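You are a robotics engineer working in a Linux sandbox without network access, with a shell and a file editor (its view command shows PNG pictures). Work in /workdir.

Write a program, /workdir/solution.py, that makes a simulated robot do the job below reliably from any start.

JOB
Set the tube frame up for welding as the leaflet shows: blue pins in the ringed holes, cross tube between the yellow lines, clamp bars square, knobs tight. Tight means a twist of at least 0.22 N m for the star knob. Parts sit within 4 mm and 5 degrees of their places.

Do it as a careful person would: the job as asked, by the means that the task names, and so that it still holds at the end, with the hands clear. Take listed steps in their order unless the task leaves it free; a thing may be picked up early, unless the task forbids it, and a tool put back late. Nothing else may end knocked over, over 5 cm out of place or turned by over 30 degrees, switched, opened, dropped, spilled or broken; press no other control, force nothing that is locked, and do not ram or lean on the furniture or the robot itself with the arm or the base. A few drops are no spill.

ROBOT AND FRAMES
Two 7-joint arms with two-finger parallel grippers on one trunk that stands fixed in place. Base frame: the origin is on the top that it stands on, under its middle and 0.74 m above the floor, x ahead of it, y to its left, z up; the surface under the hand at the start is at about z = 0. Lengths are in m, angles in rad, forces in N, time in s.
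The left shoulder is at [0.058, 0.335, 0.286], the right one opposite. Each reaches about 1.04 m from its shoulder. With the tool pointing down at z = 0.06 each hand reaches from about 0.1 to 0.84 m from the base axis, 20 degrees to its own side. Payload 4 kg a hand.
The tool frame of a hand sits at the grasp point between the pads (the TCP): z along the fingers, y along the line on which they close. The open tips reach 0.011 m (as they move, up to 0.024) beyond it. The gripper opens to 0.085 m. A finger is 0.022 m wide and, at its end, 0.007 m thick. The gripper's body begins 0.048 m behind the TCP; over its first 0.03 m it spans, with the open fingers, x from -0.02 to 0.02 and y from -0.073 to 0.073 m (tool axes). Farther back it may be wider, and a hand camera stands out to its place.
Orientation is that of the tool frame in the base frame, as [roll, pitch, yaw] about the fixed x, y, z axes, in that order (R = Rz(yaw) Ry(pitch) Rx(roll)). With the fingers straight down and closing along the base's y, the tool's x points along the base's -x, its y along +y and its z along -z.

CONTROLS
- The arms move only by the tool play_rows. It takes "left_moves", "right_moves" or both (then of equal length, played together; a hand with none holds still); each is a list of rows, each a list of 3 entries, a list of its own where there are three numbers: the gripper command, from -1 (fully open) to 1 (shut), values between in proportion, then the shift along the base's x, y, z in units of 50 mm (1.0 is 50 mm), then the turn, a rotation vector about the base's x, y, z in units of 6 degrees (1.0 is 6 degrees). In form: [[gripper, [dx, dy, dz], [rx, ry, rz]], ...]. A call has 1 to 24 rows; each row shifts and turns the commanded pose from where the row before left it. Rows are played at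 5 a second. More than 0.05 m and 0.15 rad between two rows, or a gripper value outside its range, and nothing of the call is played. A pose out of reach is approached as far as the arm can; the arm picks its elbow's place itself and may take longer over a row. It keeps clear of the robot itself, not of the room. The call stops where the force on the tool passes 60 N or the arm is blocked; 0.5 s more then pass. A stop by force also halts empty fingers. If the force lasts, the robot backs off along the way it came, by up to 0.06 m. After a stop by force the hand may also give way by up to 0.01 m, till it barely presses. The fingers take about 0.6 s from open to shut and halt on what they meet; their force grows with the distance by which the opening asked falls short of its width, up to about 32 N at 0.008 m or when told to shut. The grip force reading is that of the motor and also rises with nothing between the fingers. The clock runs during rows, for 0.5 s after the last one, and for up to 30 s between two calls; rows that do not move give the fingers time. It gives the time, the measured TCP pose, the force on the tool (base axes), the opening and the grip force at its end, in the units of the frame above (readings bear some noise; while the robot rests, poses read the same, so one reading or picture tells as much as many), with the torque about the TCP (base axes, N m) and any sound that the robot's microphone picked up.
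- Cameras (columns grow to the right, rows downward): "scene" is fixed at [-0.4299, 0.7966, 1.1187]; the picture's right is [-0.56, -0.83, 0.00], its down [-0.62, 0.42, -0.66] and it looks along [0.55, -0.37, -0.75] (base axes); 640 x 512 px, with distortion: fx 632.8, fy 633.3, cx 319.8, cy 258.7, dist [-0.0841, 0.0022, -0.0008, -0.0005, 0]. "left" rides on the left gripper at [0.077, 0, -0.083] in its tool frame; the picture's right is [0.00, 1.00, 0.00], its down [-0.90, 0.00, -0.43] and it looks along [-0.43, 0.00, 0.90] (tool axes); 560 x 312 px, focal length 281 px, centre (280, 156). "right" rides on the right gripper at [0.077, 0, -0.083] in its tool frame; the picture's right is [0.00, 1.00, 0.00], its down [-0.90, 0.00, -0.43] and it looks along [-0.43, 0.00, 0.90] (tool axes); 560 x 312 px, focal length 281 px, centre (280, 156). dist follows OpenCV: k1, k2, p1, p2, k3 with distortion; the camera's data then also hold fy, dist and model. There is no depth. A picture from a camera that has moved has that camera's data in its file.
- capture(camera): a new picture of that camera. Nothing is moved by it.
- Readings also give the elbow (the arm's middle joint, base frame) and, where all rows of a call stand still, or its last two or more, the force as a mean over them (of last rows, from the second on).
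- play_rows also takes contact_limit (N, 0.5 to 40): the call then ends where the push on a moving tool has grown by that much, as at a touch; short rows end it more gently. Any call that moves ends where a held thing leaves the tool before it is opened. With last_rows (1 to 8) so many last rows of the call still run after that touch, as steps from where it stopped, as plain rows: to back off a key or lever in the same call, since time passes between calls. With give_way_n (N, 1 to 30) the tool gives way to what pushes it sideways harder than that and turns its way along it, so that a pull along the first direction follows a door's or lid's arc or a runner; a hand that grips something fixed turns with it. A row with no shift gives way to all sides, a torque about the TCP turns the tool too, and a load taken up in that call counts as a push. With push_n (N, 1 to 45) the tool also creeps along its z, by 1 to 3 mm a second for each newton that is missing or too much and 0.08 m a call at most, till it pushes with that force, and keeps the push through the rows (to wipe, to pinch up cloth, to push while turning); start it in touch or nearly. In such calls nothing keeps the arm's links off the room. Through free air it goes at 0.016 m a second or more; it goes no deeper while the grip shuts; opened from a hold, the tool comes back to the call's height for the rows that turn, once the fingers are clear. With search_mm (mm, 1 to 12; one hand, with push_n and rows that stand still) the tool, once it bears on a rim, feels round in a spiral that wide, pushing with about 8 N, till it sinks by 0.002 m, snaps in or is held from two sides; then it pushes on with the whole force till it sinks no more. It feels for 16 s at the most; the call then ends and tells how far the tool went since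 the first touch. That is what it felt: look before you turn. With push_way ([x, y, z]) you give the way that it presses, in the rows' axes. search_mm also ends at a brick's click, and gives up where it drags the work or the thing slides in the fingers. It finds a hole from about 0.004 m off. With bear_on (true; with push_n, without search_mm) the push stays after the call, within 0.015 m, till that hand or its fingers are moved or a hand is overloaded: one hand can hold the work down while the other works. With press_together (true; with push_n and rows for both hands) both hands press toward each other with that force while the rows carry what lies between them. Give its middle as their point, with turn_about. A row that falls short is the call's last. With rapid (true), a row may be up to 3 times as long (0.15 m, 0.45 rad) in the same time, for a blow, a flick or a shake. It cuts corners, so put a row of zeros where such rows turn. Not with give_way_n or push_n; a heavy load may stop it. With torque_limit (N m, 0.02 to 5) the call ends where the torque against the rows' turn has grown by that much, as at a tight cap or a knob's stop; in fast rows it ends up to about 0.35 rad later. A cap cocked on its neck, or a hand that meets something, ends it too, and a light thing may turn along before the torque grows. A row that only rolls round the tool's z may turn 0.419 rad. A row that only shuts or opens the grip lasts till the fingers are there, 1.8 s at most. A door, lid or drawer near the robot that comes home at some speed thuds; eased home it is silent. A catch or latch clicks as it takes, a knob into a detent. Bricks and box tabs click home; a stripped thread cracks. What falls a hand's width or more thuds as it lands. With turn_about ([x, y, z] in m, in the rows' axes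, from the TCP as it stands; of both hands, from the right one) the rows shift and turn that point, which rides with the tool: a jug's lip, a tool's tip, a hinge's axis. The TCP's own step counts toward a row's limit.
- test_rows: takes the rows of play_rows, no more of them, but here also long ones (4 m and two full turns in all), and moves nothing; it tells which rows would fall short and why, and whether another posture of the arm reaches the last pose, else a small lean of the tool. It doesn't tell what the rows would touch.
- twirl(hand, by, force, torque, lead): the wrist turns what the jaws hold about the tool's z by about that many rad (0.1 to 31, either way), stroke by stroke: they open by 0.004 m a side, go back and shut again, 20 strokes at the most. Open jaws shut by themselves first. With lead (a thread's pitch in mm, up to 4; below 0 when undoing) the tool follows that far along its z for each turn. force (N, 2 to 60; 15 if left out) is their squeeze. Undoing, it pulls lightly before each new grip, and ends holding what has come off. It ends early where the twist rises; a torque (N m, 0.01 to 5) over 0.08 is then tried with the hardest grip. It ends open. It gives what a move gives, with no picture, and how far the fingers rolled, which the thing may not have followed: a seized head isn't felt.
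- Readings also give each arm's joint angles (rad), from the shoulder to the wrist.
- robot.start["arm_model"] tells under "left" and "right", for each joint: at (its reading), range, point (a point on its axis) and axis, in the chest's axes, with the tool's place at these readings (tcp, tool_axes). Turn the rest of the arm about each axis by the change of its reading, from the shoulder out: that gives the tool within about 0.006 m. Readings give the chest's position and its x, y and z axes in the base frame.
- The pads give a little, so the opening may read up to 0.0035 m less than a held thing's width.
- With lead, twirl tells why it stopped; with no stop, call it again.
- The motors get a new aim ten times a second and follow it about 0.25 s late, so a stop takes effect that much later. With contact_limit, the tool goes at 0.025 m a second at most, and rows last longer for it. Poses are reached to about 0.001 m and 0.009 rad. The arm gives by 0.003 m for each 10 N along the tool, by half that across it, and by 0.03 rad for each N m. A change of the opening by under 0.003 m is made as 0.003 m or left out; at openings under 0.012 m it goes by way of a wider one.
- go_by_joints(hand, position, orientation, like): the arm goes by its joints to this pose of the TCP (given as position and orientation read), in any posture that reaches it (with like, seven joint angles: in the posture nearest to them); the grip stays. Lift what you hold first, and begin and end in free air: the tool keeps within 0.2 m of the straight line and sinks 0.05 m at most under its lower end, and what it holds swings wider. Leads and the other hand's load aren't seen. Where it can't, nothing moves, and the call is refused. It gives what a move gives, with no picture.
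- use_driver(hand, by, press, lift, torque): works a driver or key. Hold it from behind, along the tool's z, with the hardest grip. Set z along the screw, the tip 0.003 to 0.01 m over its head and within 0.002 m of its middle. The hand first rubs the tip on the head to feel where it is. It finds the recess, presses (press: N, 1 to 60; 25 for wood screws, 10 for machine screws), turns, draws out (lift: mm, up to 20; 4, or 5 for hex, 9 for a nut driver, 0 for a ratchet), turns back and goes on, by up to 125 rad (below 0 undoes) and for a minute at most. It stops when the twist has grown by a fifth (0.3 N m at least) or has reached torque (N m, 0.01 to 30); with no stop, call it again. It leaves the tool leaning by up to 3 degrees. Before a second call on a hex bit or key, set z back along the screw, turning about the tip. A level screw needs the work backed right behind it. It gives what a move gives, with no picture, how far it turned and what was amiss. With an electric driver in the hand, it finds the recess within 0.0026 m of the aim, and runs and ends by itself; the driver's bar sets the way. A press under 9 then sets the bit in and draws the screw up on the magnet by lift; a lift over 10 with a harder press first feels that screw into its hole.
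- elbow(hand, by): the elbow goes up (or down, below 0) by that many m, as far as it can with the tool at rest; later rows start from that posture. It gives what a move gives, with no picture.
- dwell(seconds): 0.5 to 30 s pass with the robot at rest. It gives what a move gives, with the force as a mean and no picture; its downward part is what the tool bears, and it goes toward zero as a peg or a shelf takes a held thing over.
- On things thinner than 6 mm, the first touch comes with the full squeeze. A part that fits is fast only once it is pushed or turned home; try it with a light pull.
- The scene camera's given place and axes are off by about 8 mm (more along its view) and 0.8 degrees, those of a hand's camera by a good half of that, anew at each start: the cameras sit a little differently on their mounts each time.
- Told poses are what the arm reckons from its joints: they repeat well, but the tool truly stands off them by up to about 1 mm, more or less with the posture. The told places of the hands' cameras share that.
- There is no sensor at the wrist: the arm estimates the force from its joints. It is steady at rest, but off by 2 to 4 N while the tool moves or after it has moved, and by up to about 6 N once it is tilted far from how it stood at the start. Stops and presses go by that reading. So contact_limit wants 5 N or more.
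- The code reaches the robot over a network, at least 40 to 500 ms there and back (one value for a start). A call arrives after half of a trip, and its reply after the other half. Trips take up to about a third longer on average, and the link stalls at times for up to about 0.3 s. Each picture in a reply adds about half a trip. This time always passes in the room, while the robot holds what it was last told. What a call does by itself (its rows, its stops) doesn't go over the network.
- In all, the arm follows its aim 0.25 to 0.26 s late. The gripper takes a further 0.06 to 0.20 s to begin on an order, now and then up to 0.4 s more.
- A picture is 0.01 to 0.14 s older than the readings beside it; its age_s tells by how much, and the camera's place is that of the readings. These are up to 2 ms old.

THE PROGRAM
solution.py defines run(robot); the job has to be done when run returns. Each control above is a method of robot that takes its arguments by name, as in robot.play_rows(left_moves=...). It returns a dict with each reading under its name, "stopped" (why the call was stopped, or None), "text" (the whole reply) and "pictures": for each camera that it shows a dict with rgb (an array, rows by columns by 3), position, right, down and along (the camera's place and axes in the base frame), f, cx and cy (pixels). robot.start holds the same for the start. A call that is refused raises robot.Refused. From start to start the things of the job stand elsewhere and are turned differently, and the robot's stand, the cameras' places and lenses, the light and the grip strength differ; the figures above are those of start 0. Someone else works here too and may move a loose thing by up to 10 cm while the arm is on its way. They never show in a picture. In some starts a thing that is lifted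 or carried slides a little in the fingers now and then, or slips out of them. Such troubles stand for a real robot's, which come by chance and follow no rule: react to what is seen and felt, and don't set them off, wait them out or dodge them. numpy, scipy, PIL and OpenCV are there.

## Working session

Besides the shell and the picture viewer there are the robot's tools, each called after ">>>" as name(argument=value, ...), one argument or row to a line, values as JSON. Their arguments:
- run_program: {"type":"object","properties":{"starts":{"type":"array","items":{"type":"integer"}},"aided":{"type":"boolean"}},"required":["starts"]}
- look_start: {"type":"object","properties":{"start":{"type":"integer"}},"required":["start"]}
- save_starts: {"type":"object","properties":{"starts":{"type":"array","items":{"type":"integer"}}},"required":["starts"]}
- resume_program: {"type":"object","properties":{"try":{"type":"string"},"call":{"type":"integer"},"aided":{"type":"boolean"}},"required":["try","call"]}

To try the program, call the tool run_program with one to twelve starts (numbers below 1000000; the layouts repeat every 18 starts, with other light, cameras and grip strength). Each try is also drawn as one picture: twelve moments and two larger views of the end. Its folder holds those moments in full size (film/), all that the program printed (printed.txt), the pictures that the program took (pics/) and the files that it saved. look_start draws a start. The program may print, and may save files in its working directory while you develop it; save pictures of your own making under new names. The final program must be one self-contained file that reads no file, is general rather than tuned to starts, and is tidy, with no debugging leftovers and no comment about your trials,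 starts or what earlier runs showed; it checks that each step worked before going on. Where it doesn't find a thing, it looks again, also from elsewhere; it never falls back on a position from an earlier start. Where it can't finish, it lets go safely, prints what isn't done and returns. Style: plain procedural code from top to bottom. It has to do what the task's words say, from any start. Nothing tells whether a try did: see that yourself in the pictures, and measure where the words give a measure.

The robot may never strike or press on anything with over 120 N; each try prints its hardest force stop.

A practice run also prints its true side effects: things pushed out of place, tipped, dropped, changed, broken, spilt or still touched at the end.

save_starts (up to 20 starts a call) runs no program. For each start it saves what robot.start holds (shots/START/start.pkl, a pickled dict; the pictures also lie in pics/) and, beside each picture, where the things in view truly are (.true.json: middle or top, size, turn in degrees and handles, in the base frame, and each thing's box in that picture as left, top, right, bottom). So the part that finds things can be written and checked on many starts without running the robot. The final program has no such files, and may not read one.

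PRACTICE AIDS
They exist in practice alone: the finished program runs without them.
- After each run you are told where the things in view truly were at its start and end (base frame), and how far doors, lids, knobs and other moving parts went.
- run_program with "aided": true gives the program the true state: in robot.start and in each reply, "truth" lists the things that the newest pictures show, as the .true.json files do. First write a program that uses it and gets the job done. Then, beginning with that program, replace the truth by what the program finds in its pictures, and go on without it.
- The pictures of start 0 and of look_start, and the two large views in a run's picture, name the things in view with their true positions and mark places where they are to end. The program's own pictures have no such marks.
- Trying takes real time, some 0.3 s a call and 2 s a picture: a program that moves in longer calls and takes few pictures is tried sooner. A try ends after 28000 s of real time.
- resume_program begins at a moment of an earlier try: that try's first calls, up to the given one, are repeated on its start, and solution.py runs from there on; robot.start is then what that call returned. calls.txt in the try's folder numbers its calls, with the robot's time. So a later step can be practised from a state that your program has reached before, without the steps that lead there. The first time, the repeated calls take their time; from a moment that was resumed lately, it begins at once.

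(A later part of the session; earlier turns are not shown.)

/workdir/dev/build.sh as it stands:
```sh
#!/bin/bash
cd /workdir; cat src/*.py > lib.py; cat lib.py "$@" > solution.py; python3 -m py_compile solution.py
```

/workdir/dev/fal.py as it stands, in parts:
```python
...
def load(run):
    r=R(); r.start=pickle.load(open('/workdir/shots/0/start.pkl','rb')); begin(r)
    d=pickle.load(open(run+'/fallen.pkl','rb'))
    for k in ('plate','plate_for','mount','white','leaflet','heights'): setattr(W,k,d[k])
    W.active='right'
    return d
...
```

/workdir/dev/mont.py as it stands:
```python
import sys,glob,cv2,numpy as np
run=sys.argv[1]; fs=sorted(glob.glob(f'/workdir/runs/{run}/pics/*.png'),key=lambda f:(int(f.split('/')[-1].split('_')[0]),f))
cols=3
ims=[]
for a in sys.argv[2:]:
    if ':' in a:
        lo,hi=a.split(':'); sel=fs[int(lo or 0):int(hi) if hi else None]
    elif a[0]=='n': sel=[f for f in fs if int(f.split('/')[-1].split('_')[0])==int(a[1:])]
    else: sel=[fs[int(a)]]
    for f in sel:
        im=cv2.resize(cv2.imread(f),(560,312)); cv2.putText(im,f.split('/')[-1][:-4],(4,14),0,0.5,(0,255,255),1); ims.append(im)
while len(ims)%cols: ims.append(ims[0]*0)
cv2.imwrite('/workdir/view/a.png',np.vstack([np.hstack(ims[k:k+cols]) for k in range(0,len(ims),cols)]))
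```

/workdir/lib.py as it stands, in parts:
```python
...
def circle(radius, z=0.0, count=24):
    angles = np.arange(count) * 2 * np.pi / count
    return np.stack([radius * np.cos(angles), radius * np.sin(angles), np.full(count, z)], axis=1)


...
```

```bash
cd /workdir && grep -n "" runs/031_start110/printed.txt | sed -n '/MOVE cross/,$p' | cut -c1-260 | head -60; echo; sed -n '/MOVE cross/,$p' runs/031_start90/printed.txt | cut -c1-200 | grep -v "twirl" | head -60
```

```text
98:[377 506s p60] MOVE cross tube (0, 0) left cost 1.48 pick [ 0.7983  0.1177  0.0302 -2.8736 -0.4     0.    ] put [ 0.4011  0.1506  0.0662 -0.9693 -0.4    -0.    ] play 0.016 direct cpu 0.1
99:[381 512s p61]   again cross tube at [0.7868 0.1142 0.01  ] yaw -164.7 up 1.000 q0.96 s0.92 sure | err [-0.2 -0.8  0. ] mm tilt 0 yaw -165.0
100:[389 521s p61]   picked gap 0.0199 held [-0.0193  0.      0.0127]
101:[397 533s p62]   in hand [ 9.5 -0.2  6.1] turn [ 0.  -9.9 -0.1]  cross tube at [0.4021 0.1485 0.1151] yaw 124.6 up 0.985 q0.00 s0.00 | err [-6.9  9.5 -1.9] mm tilt 0 yaw -56.0
102:[403 542s p62]   lowered [ 0.1  0.4  2.5 -0.9 -7.8 -1.3] [-2.7, 0.6, 0.3]
103:[406 545s p63]   check OK [0.  0.7 0.  5.4] cross tube at [0.4075 0.1401 0.046 ] yaw -55.8 up 1.000 q0.89 s0.57 sure | err [ -7.5   9.1 -11. ] mm tilt 9 yaw -56.0
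104:[406 545s p63] review
105:[414 555s p65] MOVE clamp bar [-0.075  0.   ] left cost 1.64 pick [ 0.101  -0.1882  0.0279  2.1689  0.4    -0.    ] put [0.4892 0.1546 0.0839 2.1723 0.4    0.    ] play 0.016 direct cpu 0.1
106:[418 560s p66]   again clamp bar at [ 0.0811 -0.1591  0.005 ] yaw 124.1 up 1.000 q1.00 s1.00 sure | err [-0.9 -0.1  0. ] mm tilt 0 yaw -146.0
107:[424 567s p66]   picked gap 0.0279 held [-0.0227  0.      0.0352]
108:[428 573s p67]   in hand [-0.2  0.1  0. ] turn [-0.   0.2 -0.1]  clamp bar at [0.4697 0.1834 0.1304] yaw 124.6 up 1.000 q0.00 s0.00 | err [-0.3  0.4  0.4] mm tilt 0 yaw -145.0
109:[433 581s p67]   lowered [ 0.3  0.2  0.   3.5 -1.3  0.2] [-4.3, 2.8, 4.5]
110:[436 584s p68]   check OK [1.  0.3 0.  5.7] clamp bar at [0.4702 0.1819 0.061 ] yaw -55.2 up 1.000 q0.89 s0.73 sure | err [ 0.2 -1.1 -0. ] mm tilt 0 yaw -145.0
111:[436 584s p68] MOVE clamp bar [0.075 0.   ] right cost 2.00 pick [-0.0326 -0.144   0.0272 -0.9313  0.2     0.    ] put [ 0.3723  0.0607  0.0832 -0.9668  0.2    -0.    ] play 0.016 direct cpu 0.1
112:[450 611s p69]   again clamp bar at [-0.06   -0.1065  0.005 ] yaw 126.9 up 1.000 q0.89 s0.98 sure | err [0.  0.5 0. ] mm tilt 0 yaw -143.0
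113:[454 616s p69]   picked gap 0.0279 held [0.0489 0.     0.0127]
114:[460 628s p70]   in hand [2.6 0.4 0. ] turn [ 0. -0.  0.]  clamp bar at [0.3444 0.1005 0.1304] yaw -55.3 up 1.000 q0.00 s0.00 | err [-1.6  2.5  4.4] mm tilt 6 yaw -145.0
115:[466 635s p70]    stop play_rows stopped in row 3 (right hand): it sank and bears again, or is held from two sides; the commanded pose is now the measured one
116:[466 635s p70]    text play_rows the right tool went since the first touch: [-0.0017, 0.0018, -0.0253] stopped in row 3 (right hand): it sank and bears again, or is held from two sides; the commanded pose is now the measured one
117:[467 642s p70]   lowered [ -0.6   1.8  -1.4 -10.   -0.8   1.4] [-3.0, -0.4, 2.0]
118:[470 645s p71]   check OK [1.7 0.  0.  1. ] clamp bar at [0.3474 0.0969 0.061 ] yaw -55.3 up 1.000 q0.84 s0.57 sure | err [ 0.4 -1.1  0. ] mm tilt 0 yaw -146.0
119:[470 645s p71] review
120:[479 652s p74]   check OK [0.  0.6 0.  2.4] cross tube at [0.4086 0.1413 0.046 ] yaw -55.3 up 1.000 q0.62 s0.70 sure | err [ -6.4  10.3 -11. ] mm tilt 9 yaw -56.0
121:[479 652s p74]   check OK [ 1.9  2.   0.  10.1] clamp bar at [0.4726 0.1831 0.061 ] yaw -54.8 up 1.000 q0.60 s0.94 sure | err [2.6 0.1 0. ] mm tilt 0 yaw -145.0
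122:[479 652s p74] MOVE knob [-0.075  0.   ] left cost 0.11 pick [ 0.2538 -0.1181  0.0289 -2.1767 -0.      0.    ] put [ 0.4685  0.1826  0.0949 -1.362  -0.      0.    ] play 0.016 direct cpu 0.4
123:[480 652s p74]    text play_rows right hand out of reach, approached as far as the arm can: row 7 (row 7: joint 6 at its end (1 is at the shoulder); short by 0.011 m and 0.0 rad)
124:[481 660s p74]   plainly right [-0.805, 0.305, 0.0, 1.351, -0.002, 1.484, 2.304]
125:[489 671s p75]   again knob at [ 0.2546 -0.1191  0.012 ] yaw 0.6 up 1.000 q1.00 s1.00 sure | err [ 0.6  0.9 -0. ] mm tilt 0 yaw -143.0
126:[497 680s p75]   picked gap 0.042 held [0.0008 0.0014 0.0167]
127:[501 686s p76]   in hand [-1.  -0.2  0. ] turn [-0.  0.  0.]  knob at [0.4695 0.1827 0.1478] yaw -168.0 up 1.000 q0.00 s0.00 | err [ 0.5  0.7 -0.2] mm tilt 0 yaw -96.0
128:[504 690s p76]   lowered [-0.4 -0.3 -1.5 -1.1  1.7  1.8] [-2.2, 1.5, 4.3]
129:[505 690s p76]    text twirl fingers rolled: 14.992 strokes: 6
130:[506 754s p76]    text twirl fingers rolled: 14.992 strokes: 6
131:[507 817s p76]    stop twirl the twist at the wrist rose to the torque asked for
132:[507 817s p76]    text twirl fingers rolled: 7.557 strokes: 5 stopped: the twist at the wrist rose to the torque asked for
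133:[507 870s p76]   screwed [ 0.4682  0.1834  0.0983  1.4866  0.014  -0.0106]
134:[510 872s p77]   check OK [0.2 0.1 0.  0. ] knob at [0.4697 0.1829 0.078 ] yaw -114.4 up 1.000 q1.00 s0.60 sure | err [ 0.7  0.9 -0. ] mm tilt 0 yaw -113.0
135:[510 872s p77] MOVE knob [0.075 0.   ] left cost 0.30 pick [ 0.2064 -0.2337  0.0289  2.1207  0.     -0.    ] put [ 0.347   0.0992  0.0949  2.565  -0.      0.    ] play 0.016 direct cpu 0.3
136:[514 878s p78]   again knob at [ 0.2047 -0.2345  0.012 ] yaw 31.8 up 1.000 q0.97 s1.00 sure | err [-0.3  1.5 -0. ] mm tilt 0 yaw -112.0
137:[518 884s p78]   picked gap 0.042 held [0.0003 0.0014 0.0171]
138:[522 889s p79]   in hand [0.4 0.4 0.1] turn [ 0.  0. -0.]  knob at [0.3466 0.0982 0.1476] yaw 57.0 up 1.000 q0.00 s0.00 | err [-0.4  1.2 -0.4] mm tilt 1 yaw -87.0
139:[529 898s p79]   lowered [ 0.1 -0.7 -1.7 -5.8  2.3 -1.1] [-4.0, -0.2, 3.1]
140:[530 898s p79]    text twirl fingers rolled: 14.992 strokes: 6
141:[531 962s p79]    text twirl fingers rolled: 14.137 strokes: 6
142:[532 1025s p79]    stop twirl the twist at the wrist rose to the torque asked for
143:[532 1025s p79]    text twirl fingers rolled: 8.744 strokes: 5 stopped: the twist at the wrist rose to the torque asked for
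144:[532 1079s p79]   screwed [ 0.3461  0.0986  0.0956  0.1366 -0.      0.0126]
145:[535 1081s p80]   check OK [0. 0. 0. 0.] knob at [0.3461 0.098  0.078 ] yaw -111.3 up 1.000 q1.00 s0.60 sure | err [ 0.1  1.  -0. ] mm tilt 0 yaw -110.0
146:[535 1081s p80] review
147:[539 1090s p80]   plainly left [0.183, 0.082, -0.148, 1.805, -0.154, 1.133, 0.913]
148:[546 1096s p83]   check OK [ 0.   0.7  0.  10.9] cross tube at [0.4075 0.1401 0.046 ] yaw -56.2 up 1.000 q0.77 s0.70 sure | err [ -7.5   9.1 -11. ] mm tilt 9 yaw -56.0
149:[546 1096s p83]   check OK [2.3 1.1 0.  0.7] clamp bar at [0.4702 0.1804 0.061 ] yaw -55.6 up 1.000 q0.67 s0.74 sure | err [ 0.2 -2.6  0. ] mm tilt 0 yaw -145.0
150:[546 1096s p83]   check OK [ 2.1  0.3  0.  11.8] clamp bar at [0.3477 0.0965 0.061 ] yaw -56.2 up 1.000 q0.72 s0.81 sure | err [ 0.7 -1.5  0. ] mm tilt 0 yaw -146.0
151:[551 1105s p83] END cpu 18
152:                                                                                                                                                                                                                                                                

[416 596s p62] MOVE cross tube (0, 0) left cost 0.14 pick [ 0.409   0.4898  0.0295 -1.4837  0.2     0.    ] put [ 0.3302  0.1803  0.0655 -2.9332  0.2     0.    ] play 0.016 direct cpu 0.0
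[420 602s p63]   again cross tube at [0.41   0.4861 0.01  ] yaw 95.2 up 1.000 q1.00 s1.00 sure | err [-0.  -0.9  0. ] mm tilt 0 yaw -85.0
[427 611s p63]   picked gap 0.0199 held [0.0001 0.     0.0198]
[431 617s p64]   in hand [ 0.7 -0.   0. ] turn [ 0. -0.  0.]  cross tube at [0.3278 0.1801 0.1148] yaw -167.9 up 1.000 q0.00 s0.00 | err [-0.2  0.1 -0.2] mm tilt 0 yaw -168.0
[434 623s p64]   lowered [ 0.  -0.3 -0.3 -2.6  3.1  1.6] [2.3, -0.8, 8.7]
[437 626s p65]   check OK [0.1 1.4 0.  0.8] cross tube at [0.3269 0.1782 0.046 ] yaw 11.9 up 1.000 q1.00 s0.73 sure | err [ 0.9 -0.8 -0. ] mm tilt 0 yaw -168.0
[437 626s p65] examine clamp bar at [ 0.455  -0.2314  0.0084] yaw 7.2 up 0.930 q0.90 s1.00 | err [-0.   0.6  3.4] mm tilt 0 yaw -83.0
[444 635s p67]    -> clamp bar at [ 0.4549 -0.3212  0.005 ] yaw -155.4 up 1.000 q0.85 s1.00 | err [ 0.9 -0.2  0. ] mm tilt 0 yaw -65.0
[444 635s p67]    -> clamp bar at [ 0.4554 -0.2318  0.005 ] yaw 7.0 up 1.000 q0.98 s1.00 sure | err [0.4 0.2 0. ] mm tilt 0 yaw -83.0
[444 635s p67] examine clamp bar at [ 0.4549 -0.3212  0.005 ] yaw -155.4 up 1.000 q0.85 s1.00 | err [ 0.9 -0.2  0. ] mm tilt 0 yaw -65.0
[450 639s p69]    -> clamp bar at [ 0.4554 -0.2318  0.005 ] yaw 7.0 up 1.000 q0.98 s1.00 sure | err [0.4 0.2 0. ] mm tilt 0 yaw -83.0
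[450 639s p69]    -> clamp bar at [ 0.4543 -0.3218  0.005 ] yaw -154.8 up 1.000 q0.99 s1.00 sure | err [ 0.3 -0.8  0. ] mm tilt 0 yaw -65.0
[450 639s p69] review
[456 647s p71] MOVE clamp bar [-0.075  0.   ] left cost 0.19 pick [ 0.4511 -0.2323  0.0272  0.1225  0.2    -0.    ] put [ 0.3154  0.2538  0.0832 -2.9332  0.2     0.    ] play 0.016 direct cpu 0.1
[463 662s p72]   again clamp bar at [ 0.4553 -0.2315  0.005 ] yaw 7.0 up 1.000 q0.98 s1.00 sure | err [0.3 0.5 0. ] mm tilt 0 yaw -83.0
[467 667s p72]   picked gap 0.0279 held [0.0005 0.     0.0232]
[474 680s p73]   in hand [-0.1  0.1 -0. ] turn [0.  0.1 0. ]  clamp bar at [0.3125 0.2536 0.1302] yaw -167.8 up 1.000 q0.00 s0.00 | err [-0.5 -0.4  0.2] mm tilt 1 yaw 102.0
[478 687s p73]   lowered [ 0.3 -0.5 -0.3  4.5  5.   1.6] [0.5, -2.4, 3.3]
[481 690s p74]   check OK [0.5 0.6 0.  2. ] clamp bar at [0.3118 0.2525 0.061 ] yaw 12.1 up 1.000 q0.95 s0.68 sure | err [-0.2 -0.5  0. ] mm tilt 0 yaw 102.0
[481 690s p74] MOVE clamp bar [0.075 0.   ] right cost 0.23 pick [ 0.4582 -0.32    0.0272 -2.7023  0.2    -0.    ] put [ 0.3459  0.1068  0.0832 -2.9345  0.2     0.    ] play 0.016 direct cpu 0.1
[485 700s p74]   plainly left [-1.066, 0.305, 0.047, 1.356, -0.009, 1.48, -0.396]
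[491 708s p75]   again clamp bar at [ 0.4542 -0.3215  0.005 ] yaw -155.0 up 1.000 q0.99 s1.00 sure | err [ 0.2 -0.5  0. ] mm tilt 0 yaw -65.0
[498 716s p75]   picked gap 0.0279 held [0.0001 0.     0.0231]
[499 716s p75]    stop play_rows stopped in row 5 (right hand): the held thing left the tool; the commanded pose is now the measured one
Trouble: the clamp bar slipped out of the right hand.
[499 717s p75] recover right [ 0.4583 -0.3196  0.0741 -2.7086  0.203  -0.0016] 0.0
[501 720s p75] search clamp bar
[507 727s p77] examine clamp bar at [ 0.4516 -0.3171  0.0071] yaw -155.5 up 0.999 q0.87 s1.00 | err [0.6 0.9 2.1] mm tilt 0 yaw -66.0
[513 732s p79]    -> clamp bar at [ 0.4508 -0.3175  0.005 ] yaw -156.1 up 1.000 q0.95 s1.00 sure | err [-0.2  0.5  0. ] mm tilt 0 yaw -66.0
[513 732s p79] MOVE clamp bar [0.075 0.   ] right cost 0.13 pick [ 0.4547 -0.3158  0.0272 -2.724   0.2    -0.    ] put [ 0.3459  0.1068  0.0832 -2.9345  0.2     0.    ] play 0.016 direct cpu 0.1
[518 740s p80]   again clamp bar at [ 0.4507 -0.3175  0.005 ] yaw -155.4 up 1.000 q0.95 s1.00 sure | err [-0.3  0.5  0. ] mm tilt 0 yaw -66.0
[524 747s p80]   picked gap 0.0279 held [0.0006 0.     0.0227]
[528 753s p81]   in hand [-0.1  0.4  0. ] turn [0.  0.1 0.1]  clamp bar at [0.3415 0.1059 0.1309] yaw -168.1 up 1.000 q0.00 s0.00 | err [ 0.5 -0.1  1.9] mm tilt 1 yaw -78.0
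[532 761s p81]   lowered [ 0.1 -0.2  2.6  0.2  2.   0.3] [0.5, -1.1, -4.0]
[535 764s p82]   check OK [1.1 0.3 0.  1.5] clamp bar at [0.3429 0.1058 0.061 ] yaw 12.0 up 1.000 q0.72 s0.71 sure | err [ 0.9 -0.2  0. ] mm tilt 0 yaw -78.0
[535 764s p82] examine knob at [0.6819 0.0525 0.0067] yaw -30.7 up 0.986 q0.86 s1.00 | err [ 3.9  1.5 -5.3] mm tilt 0 yaw -175.0
[542 773s p84]    -> knob at [ 0.5521 -0.1127  0.012 ] yaw 39.3 up 1.000 q0.89 s1.00 sure | err [ 1.1 -2.7  0. ] mm tilt 0 yaw 112.0
[542 773s p84]    -> knob at [0.6799 0.051  0.012 ] yaw -175.4 up 1.000 q0.87 s1.00 sure | err [ 1.9 -0.  -0. ] mm tilt 0 yaw -175.0
[542 773s p84] review
[550 788s p86]   check OK [0.  0.4 0.  3.1] long tube at [0.4018 0.1952 0.046 ] yaw -78.0 up 1.000 q0.79 s0.35 sure | err [-1.2 -0.8  0. ] mm tilt 0 yaw 102.0
[556 793s p88]   check BAD [0.9 0.4 0.  3.2] clamp bar at [0.3118 0.2525 0.061 ] yaw 12.1 up 1.000 q0.56 s0.98 | err [-0.2 -0.5  0. ] mm tilt 0 yaw 102.0
[556 793s p88]   check OK [ 1.7  0.   0.  12.8] clamp bar at [0.3434 0.1063 0.061 ] yaw 11.1 up 1.000 q0.63 s0.87 sure | err [1.4 0.3 0. ] mm tilt 0 yaw -78.0
[556 793s p88] examine clamp bar at [0.3118 0.2525 0.061 ] yaw 12.1 up 1.000 q0.56 s0.98 | err [-0.2 -0.5  0. ] mm tilt 0 yaw 102.0
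[562 797s p90] search clamp bar
[568 804s p92] examine clamp bar at [0.3127 0.2531 0.065 ] yaw -168.1 up 0.998 q0.69 s0.96 | err [0.7 0.1 4. ] mm tilt 0 yaw 102.0
[574 810s p94]    -> clamp bar at [0.312  0.2528 0.061 ] yaw -167.7 up 1.000 q0.76 s0.94 sure | err [-0.  -0.2 -0. ] mm tilt 0 yaw 102.0
[574 810s p94] MOVE knob [-0.075  0.   ] right cost 0.01 pick [ 0.5533 -0.1135  0.0289 -2.1411  0.     -0.    ] put [ 0.3123  0.253   0.0949 -1.3637 -0.      0.    ] play 0.016 direct cpu 0.3
[578 816s p95]   again knob at [ 0.5518 -0.1117  0.012 ] yaw 40.7 up 1.000 q0.89 s1.00 sure | err [ 0.8 -1.7 -0. ] mm tilt 0 yaw 112.0
[583 822s p95]   picked gap 0.042 held [ 0.0004 -0.0014  0.0166]
[587 829s p96]   in hand [-0.5 -0.1  0. ] turn [-0.  0.  0.]  knob at [0.3113 0.2521 0.149 ] yaw 11.7 up 1.000 q0.00 s0.00 | err [ 1.3 -0.9 -0. ] mm tilt 1 yaw 156.0
[590 833s p96]   lowered [-0.3 -0.1 -1.3  2.  -0.3  0.7] [-0.3, -2.6, 1.8]
[593 1014s p96]   screwed [ 0.3115  0.2534  0.0998  2.5656 -0.005   0.0086]
[596 1016s p97]   check OK [0.  0.1 0.  0. ] knob at [0.311  0.2527 0.078 ] yaw -77.4 up 1.000 q1.00 s0.68 sure | err [ 1.  -1.3 -0. ] mm tilt 0 yaw 141.0
[596 1016s p97] MOVE knob [0.075 0.   ] right cost 1.18 pick [ 0.6788  0.0478  0.0307  1.6509  0.2    -0.    ] put [ 0.2696 -0.1182  0.0307 -2.3562  0.2     0.    ] play 0.016 DETOUR cpu 8.8
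[600 1031s p98]   again knob at [0.6796 0.0508 0.012 ] yaw -175.4 up 1.000 q0.87 s1.00 sure | err [ 1.6 -0.2 -0. ] mm tilt 0 yaw -175.0
[605 1038s p98]   picked gap 0.042 held [ 0.0005 -0.0014  0.0197]
[611 1047s p99]   in hand [-0.1 -0.   0. ] turn [ 0.  0. -0.]  knob at [ 0.2655 -0.1195  0.0815] yaw -45.0 up 1.000 q0.00 s0.00 | err [-0.5  1.5  0.5] mm tilt 0 yaw -45.0
[614 1052s p99]   lowered [ 0.4  0.4 -0.   1.9  2.2 -1.9] [-0.2, -2.2, 4.4]
[616 1055s p99] examine knob at [ 0.2668 -0.119   0.012 ] yaw -44.9 up 1.000 q0.00 s0.00 | err [-1.2  2.  -0. ] mm tilt 0 yaw -45.0
[622 1062s p101]    -> knob at [ 0.2666 -0.1203  0.012 ] yaw -44.9 up 1.000 q0.98 s1.00 sure | err [-1.4  0.7 -0. ] mm tilt 0 yaw -45.0
```

```bash
cd /workdir && python dev/mont.py 031_start110 61:67 72:75 && ls runs/031_start110/pics | head -5
```

```text
000_left.json
000_left.png
000_right.json
000_right.png
000_scene.json
```

View /workdir/view/a.png

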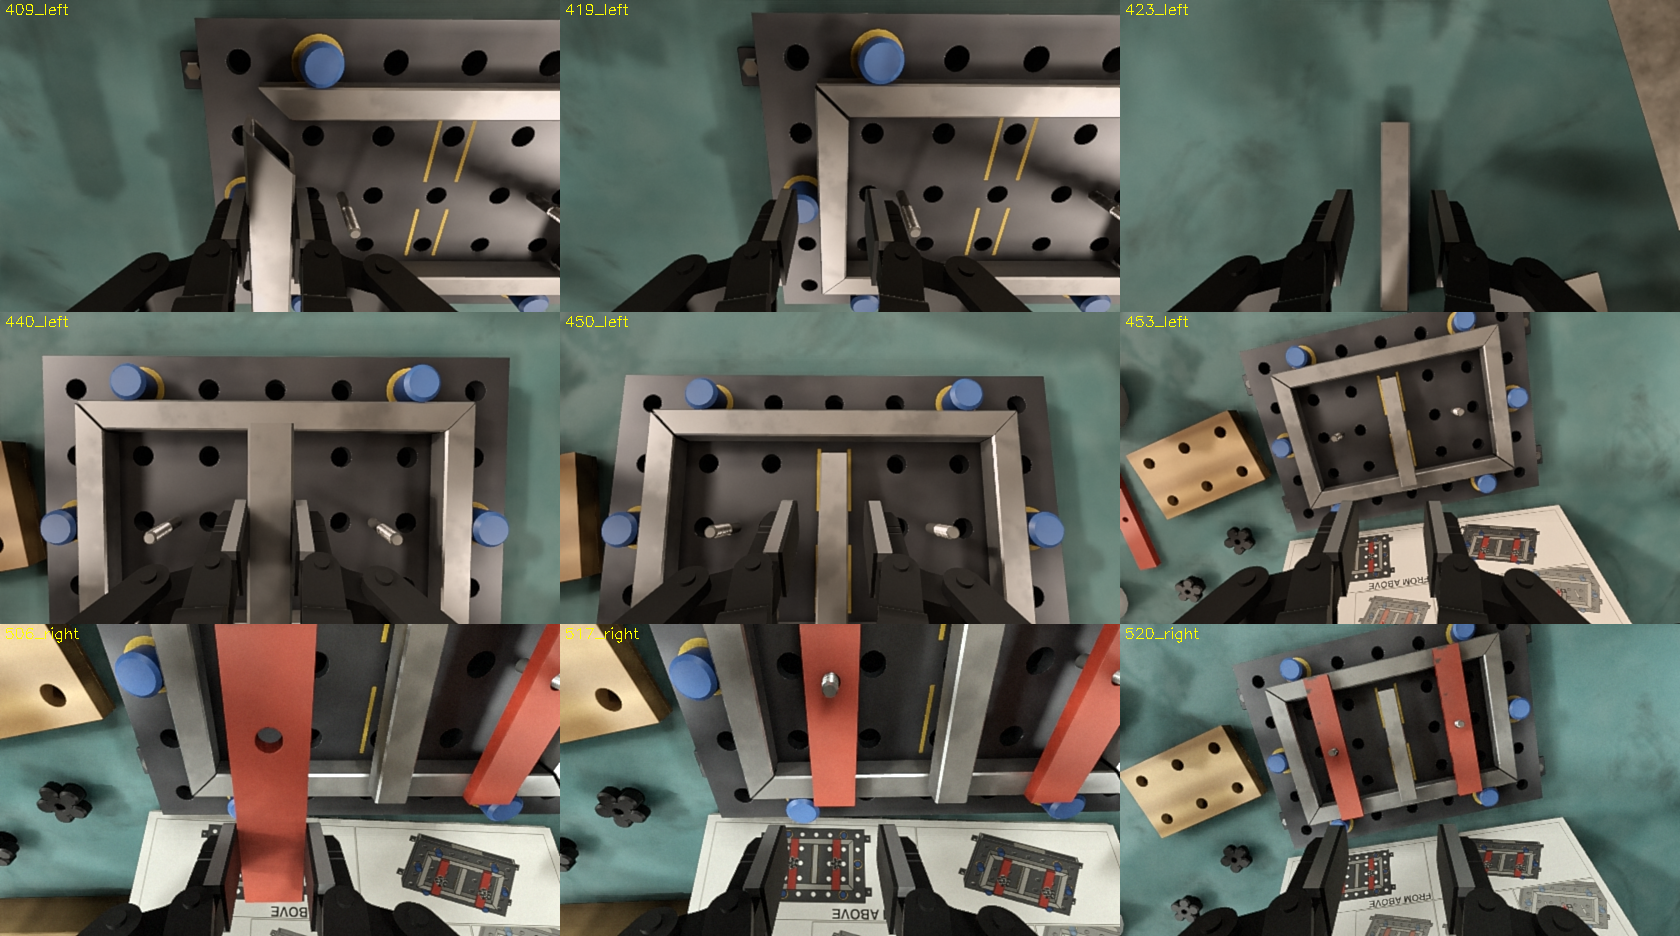

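```bash
cd /workdir
sed -n '375,412p' runs/030_start110/calls.txt | tr '\n' ';'; python dev/mont.py 030_start110 -15:-6
```

```text
375 518.4 s capture;376 518.6 s test_rows;377 521.8 s play_rows;378 521.9 s capture;379 522.1 s test_rows;380 524.8 s play_rows;381 524.8 s capture;382 525.0 s test_rows;383 528.6 s play_rows;384 528.7 s test_rows;385 532.1 s play_rows;386 532.2 s capture;387 533.5 s play_rows;388 533.6 s test_rows;389 537.6 s play_rows;390 537.7 s capture;391 537.9 s test_rows;392 539.5 s play_rows;393 543.7 s play_rows;394 545.7 s play_rows;395 545.8 s test_rows;396 550.0 s play_rows;397 553.7 s elbow;398 553.8 s capture;399 554.0 s test_rows;400 555.6 s play_rows;401 557.1 s elbow;402 557.2 s capture;403 558.3 s play_rows;404 558.4 s test_rows;405 563.0 s play_rows;406 563.0 s capture;407 563.2 s test_rows;408 564.8 s play_rows;409 565.8 s play_rows;410 566.8 s play_rows;411 568.2 s play_rows;412 569.4 s play_rows;
```

View /workdir/view/a.png

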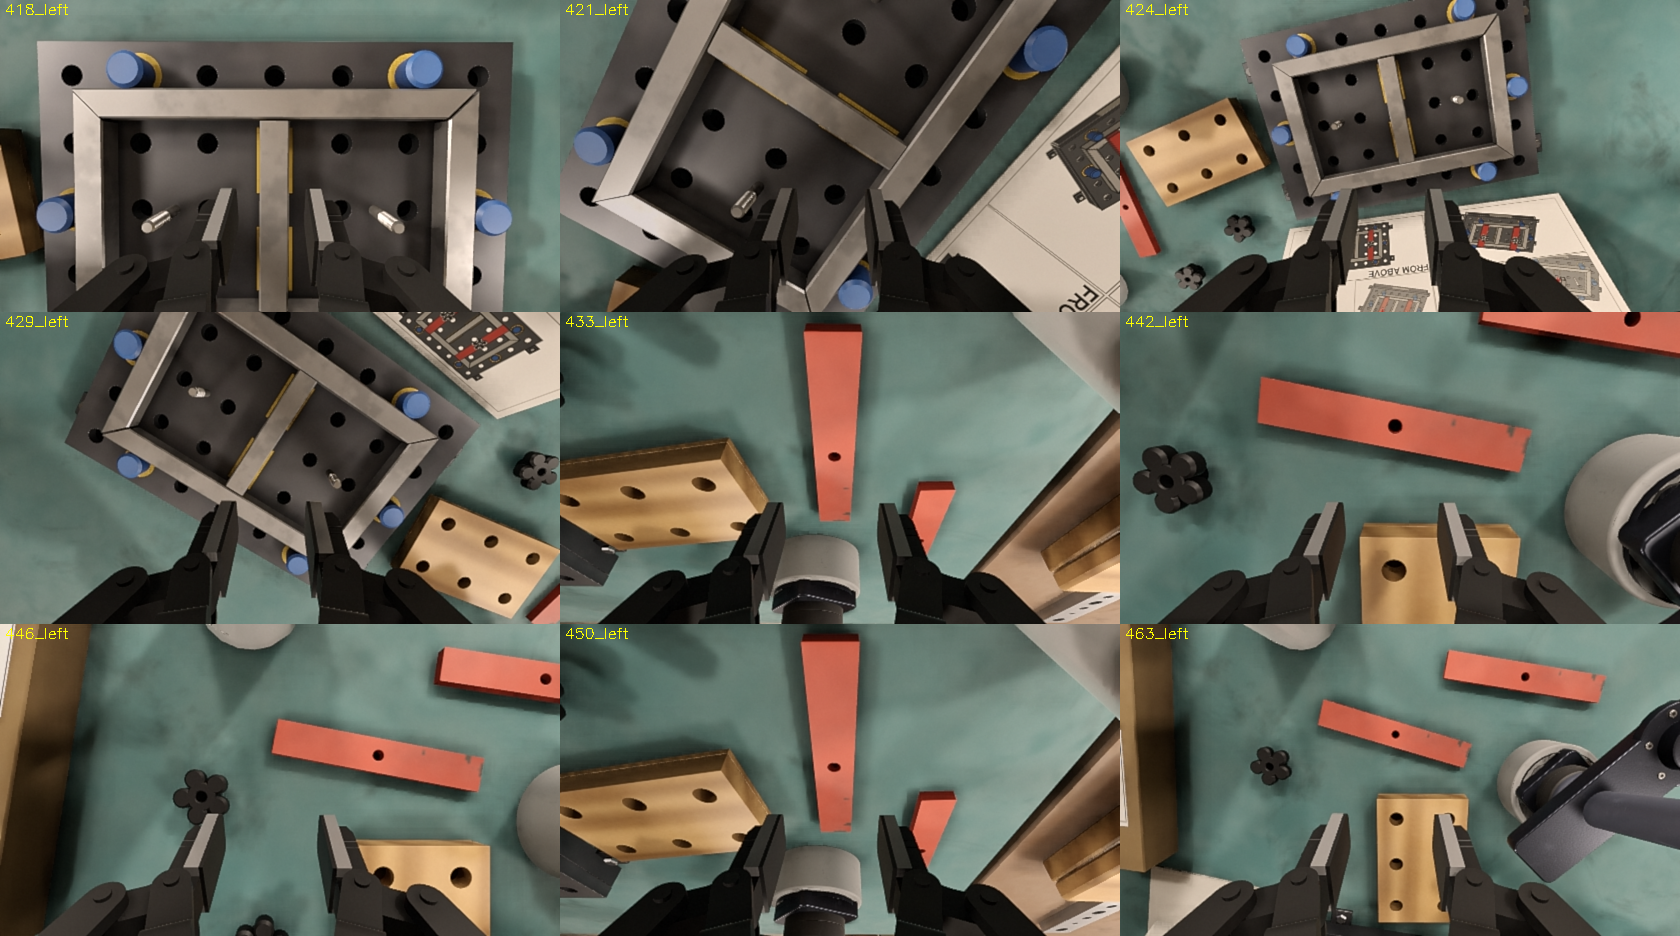

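```bash
cd /workdir && cat > solution.py <<'E'
def run(robot):
    print({k:v for k,v in robot.start.items() if k not in ('pictures','text','truth')})
E
```

```text
(no output)
```

>>> resume_program(
  try="030_start110",
  call=393,
  aided=true,
)

```text
start 110: the program ran to its end; ended at 544 s after 0 calls; force stops 0; side effects: none; picture: runs/032_start110/film.png
truly, at the start (base frame, m): stop pin middle [0.189, 0.032, 0.025], turned -135.0 degrees; stop pin middle [0.148, -0.009, 0.025], turned -135.0 degrees; stop pin middle [0.107, -0.05, 0.025], turned -135.0 degrees; stop pin middle [0.232, -0.01, 0.025], turned -135.0 degrees; stop pin middle [0.191, -0.051, 0.025], turned -135.0 degrees; stop pin middle [0.15, -0.092, 0.025], turned -135.0 degrees; long mitred tube middle [0.747, 0.398, 0.01], turned -54.0 degrees; short mitred tube middle [0.664, 0.272, 0.01], turned -149.0 degrees; clamp bar middle [0.082, -0.159, 0.005], turned -146.0 degrees; long mitred tube middle [0.896, 0.379, 0.01], turned -33.0 degrees; short mitred tube middle [0.702, 0.216, 0.01], turned -152.0 degrees; clamp bar middle [-0.06, -0.107, 0.005], turned -143.0 degrees; cross tube middle [0.787, 0.115, 0.01], turned -165.0 degrees; star knob middle [0.254, -0.12, 0.012], turned -143.0 degrees; star knob middle [0.205, -0.236, 0.012], turned -112.0 degrees; leaflet middle [0.554, -0.072, 0.133], turned -149.0 degrees
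truly, at the end (base frame, m): stop pin middle [0.434, 0.28, 0.039], turned -78.0 degrees; stop pin middle [0.269, 0.166, 0.039], turned -100.0 degrees; stop pin middle [0.284, 0.056, 0.039], turned -118.0 degrees; stop pin middle [0.548, 0.115, 0.039], turned -101.0 degrees; stop pin middle [0.532, 0.226, 0.039], turned -72.0 degrees; stop pin middle [0.383, 0.002, 0.039], turned -102.0 degrees; long mitred tube middle [0.453, 0.077, 0.046], turned 35.0 degrees; short mitred tube middle [0.514, 0.213, 0.046], turned 124.0 degrees; clamp bar middle [0.082, -0.159, 0.005], turned -145.0 degrees; long mitred tube middle [0.364, 0.204, 0.046], turned -145.0 degrees; short mitred tube middle [0.304, 0.068, 0.046], turned -56.0 degrees; cross tube middle [0.409, 0.14, 0.046], turned -56.0 degrees; star knob middle [0.254, -0.12, 0.012], turned -143.0 degrees; star knob middle [0.205, -0.236, 0.012], turned -112.0 degrees; beech pin block middle [0.169, -0.029, 0.011], turned -135.0 degrees; welding rod pack middle [0.261, -0.386, 0.025], turned -143.0 degrees
t_finger_force': 0.2, 'left_joint angles': [0.976, 1.456, -1.347, 1.066, 0.986, 1.688, -0.997], 'left_elbow': [0.303, -0.01, 0.3408], 'right_position': [0.3676, -0.6449, 0.3499], 'right_orientation': [3.138, 0.009, 1.093], 'right_force': [-0.7, -0.7, 1.5], 'right_ft_torque': [0.05, 0.02, -0.35], 'right_finger_gap': 0.0851, 'right_finger_force': 0.1, 'right_joint angles': [-0.785, 0.302, 0.014, 1.358, 0.003, 1.477, 1.892], 'right_elbow': [0.1449, -0.423, 0.6868], "left joints allow a turn about the tool's z of": [0.175, -1.745], 'the left wrist leant on something, up to 54 N': '', 'chest position': [-0.0001, -0.0001, 0.2858], 'chest axes': [[1.0, 0.0, 0.0], [0.0, 1.0, 0.0], [0.0, 0.0, 1.0]], 'hardest press of base, trunk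 or arm so far': '52 N', 'stops so far': 1, 'stopped in row 4 (left hand)': 'the arm was blocked (hand on the other arm); the commanded pose is now the measured one', 'arm_model': {'left': {'at': [2.16665, -0.72833, 1.25699, 1.51844, 0.71052, 1.81741, 2.34328], 'range': [[-3.05433, 3.05433], [-2.19911, 2.19911], [-3.05433, 3.05433], [0.03491, 2.53073], [-3.05433, 3.05433], [-2.04204, 2.04204], [-3.05433, 3.05433]], 'point': [[0.06, 0.33, -0.1283], [0.0644, 0.327, 0.0], [0.1483, 0.4393, 0.157], [0.2227, 0.5526, 0.3181], [0.3596, 0.4051, 0.373], [0.4312, 0.3314, 0.3989], [0.4309, 0.3312, 0.2315]], 'axis': [[0.0, 0.0, -1.0], [0.8276, -0.5613, 0.0], [0.3736, 0.5509, 0.7463], [0.6539, 0.4143, -0.6331], [0.6766, -0.6946, 0.2443], [0.7165, 0.6976, -0.0008], [-0.0005, -0.0007, -1.0]], 'slides': [False, False, False, False, False, False, False], 'tcp': [0.4309, 0.3311, 0.0894], 'tool_axes': [[-1.0, 0.0005, 0.0005], [0.0005, 1.0, -0.0007], [-0.0005, -0.0007, -1.0]]}, 'right': {'at': [0.14172, 0.47264, -0.68417, 1.37654, 0.29618, 1.39487, 2.3185], 'range': [[-3.05433, 3.05433], [-2.19911, 2.19911], [-3.05433, 3.05433], [0.03491, 2.53073], [-3.05433, 3.05433], [-2.04204, 2.04204], [-3.05433, 3.05433]], 'point': [[0.06, -0.33, -0.1283], [0.0608, -0.3353, 0.0], [0.1565, -0.3281, 0.1873], [0.247, -0.3102, 0.3765], [0.3824, -0.1553, 0.342], [0.4532, -0.0788, 0.3236], [0.4531, -0.0785, 0.1561]], 'axis': [[0.0, 0.0, 1.0], [-0.1412, 0.99, 0.0], [-0.4507, -0.0643, -0.8904], [-0.6665, 0.6877, 0.2877], [-0.6697, -0.7219, 0.1743], [-0.7331, 0.6801, 0.0003], [-0.0003, -0.0008, 1.0]], 'slides': [False, False, False, False, False, False, False], 'tcp': [0.4531, -0.0784, 0.0141], 'tool_axes': [[-1.0, 0.0001, -0.0003], [0.0001, 1.0, 0.0008], [0.0003, 0.0008, -1.0]]}}}
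```

```bash
cd /workdir && dev/build.sh; head -c 700 runs/032_start110/printed.txt; ls runs/032_start110/film; python -c "
import cv2,glob
f=sorted(glob.glob('runs/032_start110/film/*'))[-1]; im=cv2.imread(f); print(im.shape)
cv2.imwrite('view/a.png',cv2.resize(im[:300,300:],None,fx=3,fy=3,interpolation=cv2.INTER_CUBIC))"; grep -l "leant" runs/*/printed.txt | head -20
```

```text
{'stopped': 'stopped in row 4 (left hand): the arm was blocked (hand on the other arm); the commanded pose is now the measured one', 't': 543.7, 'left_position': [0.0982, -0.1752, 0.025], 'left_orientation': [-3.133, 0.45, -1.01], 'left_force': [-1.1, -0.5, 0.7], 'left_ft_torque': [0.11, -0.24, 0.06], 'left_finger_gap': 0.0445, 'left_finger_force': 0.2, 'left_joint angles': [0.976, 1.456, -1.347, 1.066, 0.986, 1.688, -0.997], 'left_elbow': [0.303, -0.01, 0.3408], 'right_position': [0.3676, -0.6449, 0.3499], 'right_orientation': [3.138, 0.009, 1.093], 'right_force': [-0.7, -0.7, 1.5], 'right_ft_torque': [0.05, 0.02, -0.35], 'right_finger_gap': 0.0851, 'right_finger_force': 0.1, 'right_joint a00_0s.png
01_30s.png
02_56s.png
03_84s.png
04_110s.png
05_144s.png
06_180s.png
07_229s.png
08_284s.png
09_353s.png
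10_440s.png
11_544s.png
(400, 640, 3)
runs/032_start110/printed.txt
```

View /workdir/view/a.png

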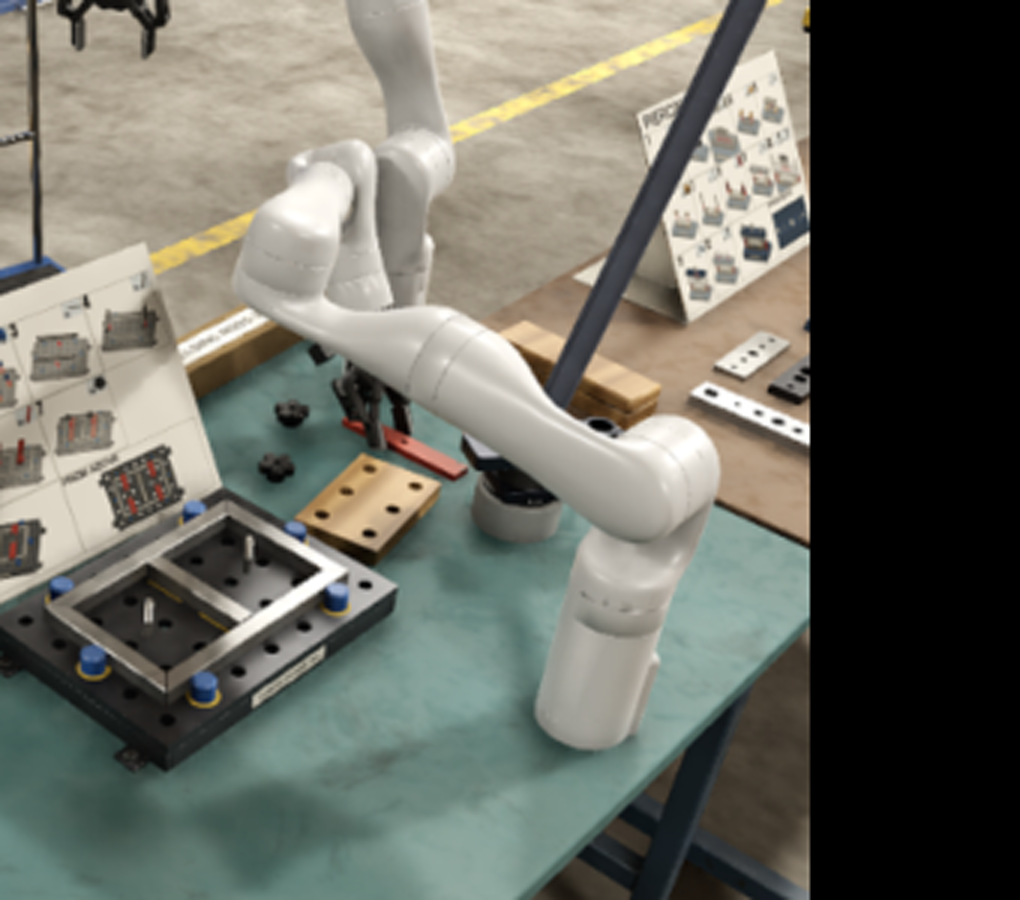

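```bash
cd /workdir && cat > dev/m1.py <<'E'
import pickle,numpy as np,cv2
ims=[]
for s in range(18):
    st=pickle.load(open(f'/workdir/shots/{s}/start.pkl','rb')); p=st['pictures']['scene']
    A=np.array([p['right'],p['down'],p['along']]).T; at=np.array(p['position'])
    def pr(P):
        l=(np.array(P,float)-at)@A; return np.array([p['cx'],p['cy']])+p['f']*l[...,:2]/l[...,2:]*(1+p.get('dist',[0])[0]*((l[...,:2]/l[...,2:])**2).sum(-1,keepdims=True))
    im=np.ascontiguousarray(np.asarray(p['rgb'])[...,::-1]); print(s,at,im.shape)
    for x in (0.1,0,-.1,-.2):
        for z in np.arange(0,.81,.1): cv2.circle(im,tuple(int(v) for v in np.clip(pr((x,0,z)),-9999,9999)),2,(0,0,255) if x==0 else (0,255,255),-1)
    ims.append(cv2.resize(im,(640,int(640*im.shape[0]/im.shape[1]))))
ims=[np.pad(i,((0,max(0,512-i.shape[0])),(0,0),(0,0)))[:512] for i in ims]
cv2.imwrite('/workdir/view/a.png',np.vstack([np.hstack(ims[k:k+3]) for k in (0,3)]))
E
python dev/m1.py; grep -h "MOVE clamp" runs/0{16,17,19,20,25}_start{38,56,74}/printed.txt 2>/dev/null | cut -c1-220
```

```text
0 [-0.4299  0.7966  1.1187] (512, 640, 3)
1 [0.1783 1.0208 0.7121] (512, 640, 3)
2 [0.14   0.4107 1.2052] (512, 640, 3)
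3 [-0.0779  0.1072  1.1755] (512, 640, 3)
4 [0.7285 1.6399 1.0722] (512, 640, 3)
5 [0.2085 0.3753 1.1271] (512, 640, 3)
6 [-0.0283  0.2104  1.205 ] (512, 640, 3)
7 [-0.053   0.1688  1.178 ] (512, 640, 3)
8 [-0.0544  0.4299  1.4762] (512, 640, 3)
9 [-0.3247 -0.7887  1.5883] (512, 640, 3)
10 [-0.0302  1.2932  0.5296] (512, 640, 3)
11 [-0.0192  0.7661  0.9325] (512, 640, 3)
12 [-0.1782  1.221   0.8962] (512, 640, 3)
13 [-0.5055 -0.5177  1.0446] (512, 640, 3)
14 [-0.2706 -1.1268  0.3956] (512, 640, 3)
15 [-0.226   1.0642  0.4737] (512, 640, 3)
16 [0.0081 0.2131 1.1988] (512, 640, 3)
17 [-0.0469  0.3148  1.2159] (512, 640, 3)
[470 750s p72] MOVE clamp bar [-0.075  0.   ] left cost 1.67 pick [ 0.1003 -0.1886  0.0279  2.1675  0.4    -0.    ] put [ 0.489   0.1551  0.0839  2.1758  0.4    -0.    ] play 0.016 direct cpu 0.1
[490 784s p75] MOVE clamp bar [0.075 0.   ] right cost 1.94 pick [-0.0337 -0.1442  0.0272 -0.9312  0.2     0.    ] put [ 0.3721  0.0603  0.0832 -0.9665  0.2     0.    ] play 0.016 direct cpu 0.2
[130 181s p24] MOVE clamp bar [-0.075  0.   ] left cost 1.67 pick [ 0.0998 -0.1882  0.0279  2.1708  0.4    -0.    ] put [0.4889 0.1548 0.0839 2.1736 0.4    0.    ] play 0.016 direct cpu 0.1
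[535 837s p86] MOVE clamp bar [-0.075  0.   ] left cost 1.66 pick [ 0.1009 -0.1891  0.0279  2.1676  0.4    -0.    ] put [0.49   0.1546 0.0839 2.1739 0.4    0.    ] play 0.016 direct cpu 0.1
[554 873s p89] MOVE clamp bar [0.075 0.   ] right cost 1.88 pick [-0.0329 -0.1448  0.0272 -0.93    0.2     0.    ] put [ 0.3723  0.0603  0.0832 -0.966   0.2     0.    ] play 0.016 direct cpu 0.1
[597 946s p94] MOVE clamp bar [0.075 0.   ] right cost 1.71 pick [-0.0286 -0.1428  0.0272 -0.8852  0.2     0.    ] put [ 0.3723  0.0603  0.0832 -0.966   0.2     0.    ] play 0.016 direct cpu 0.1
```

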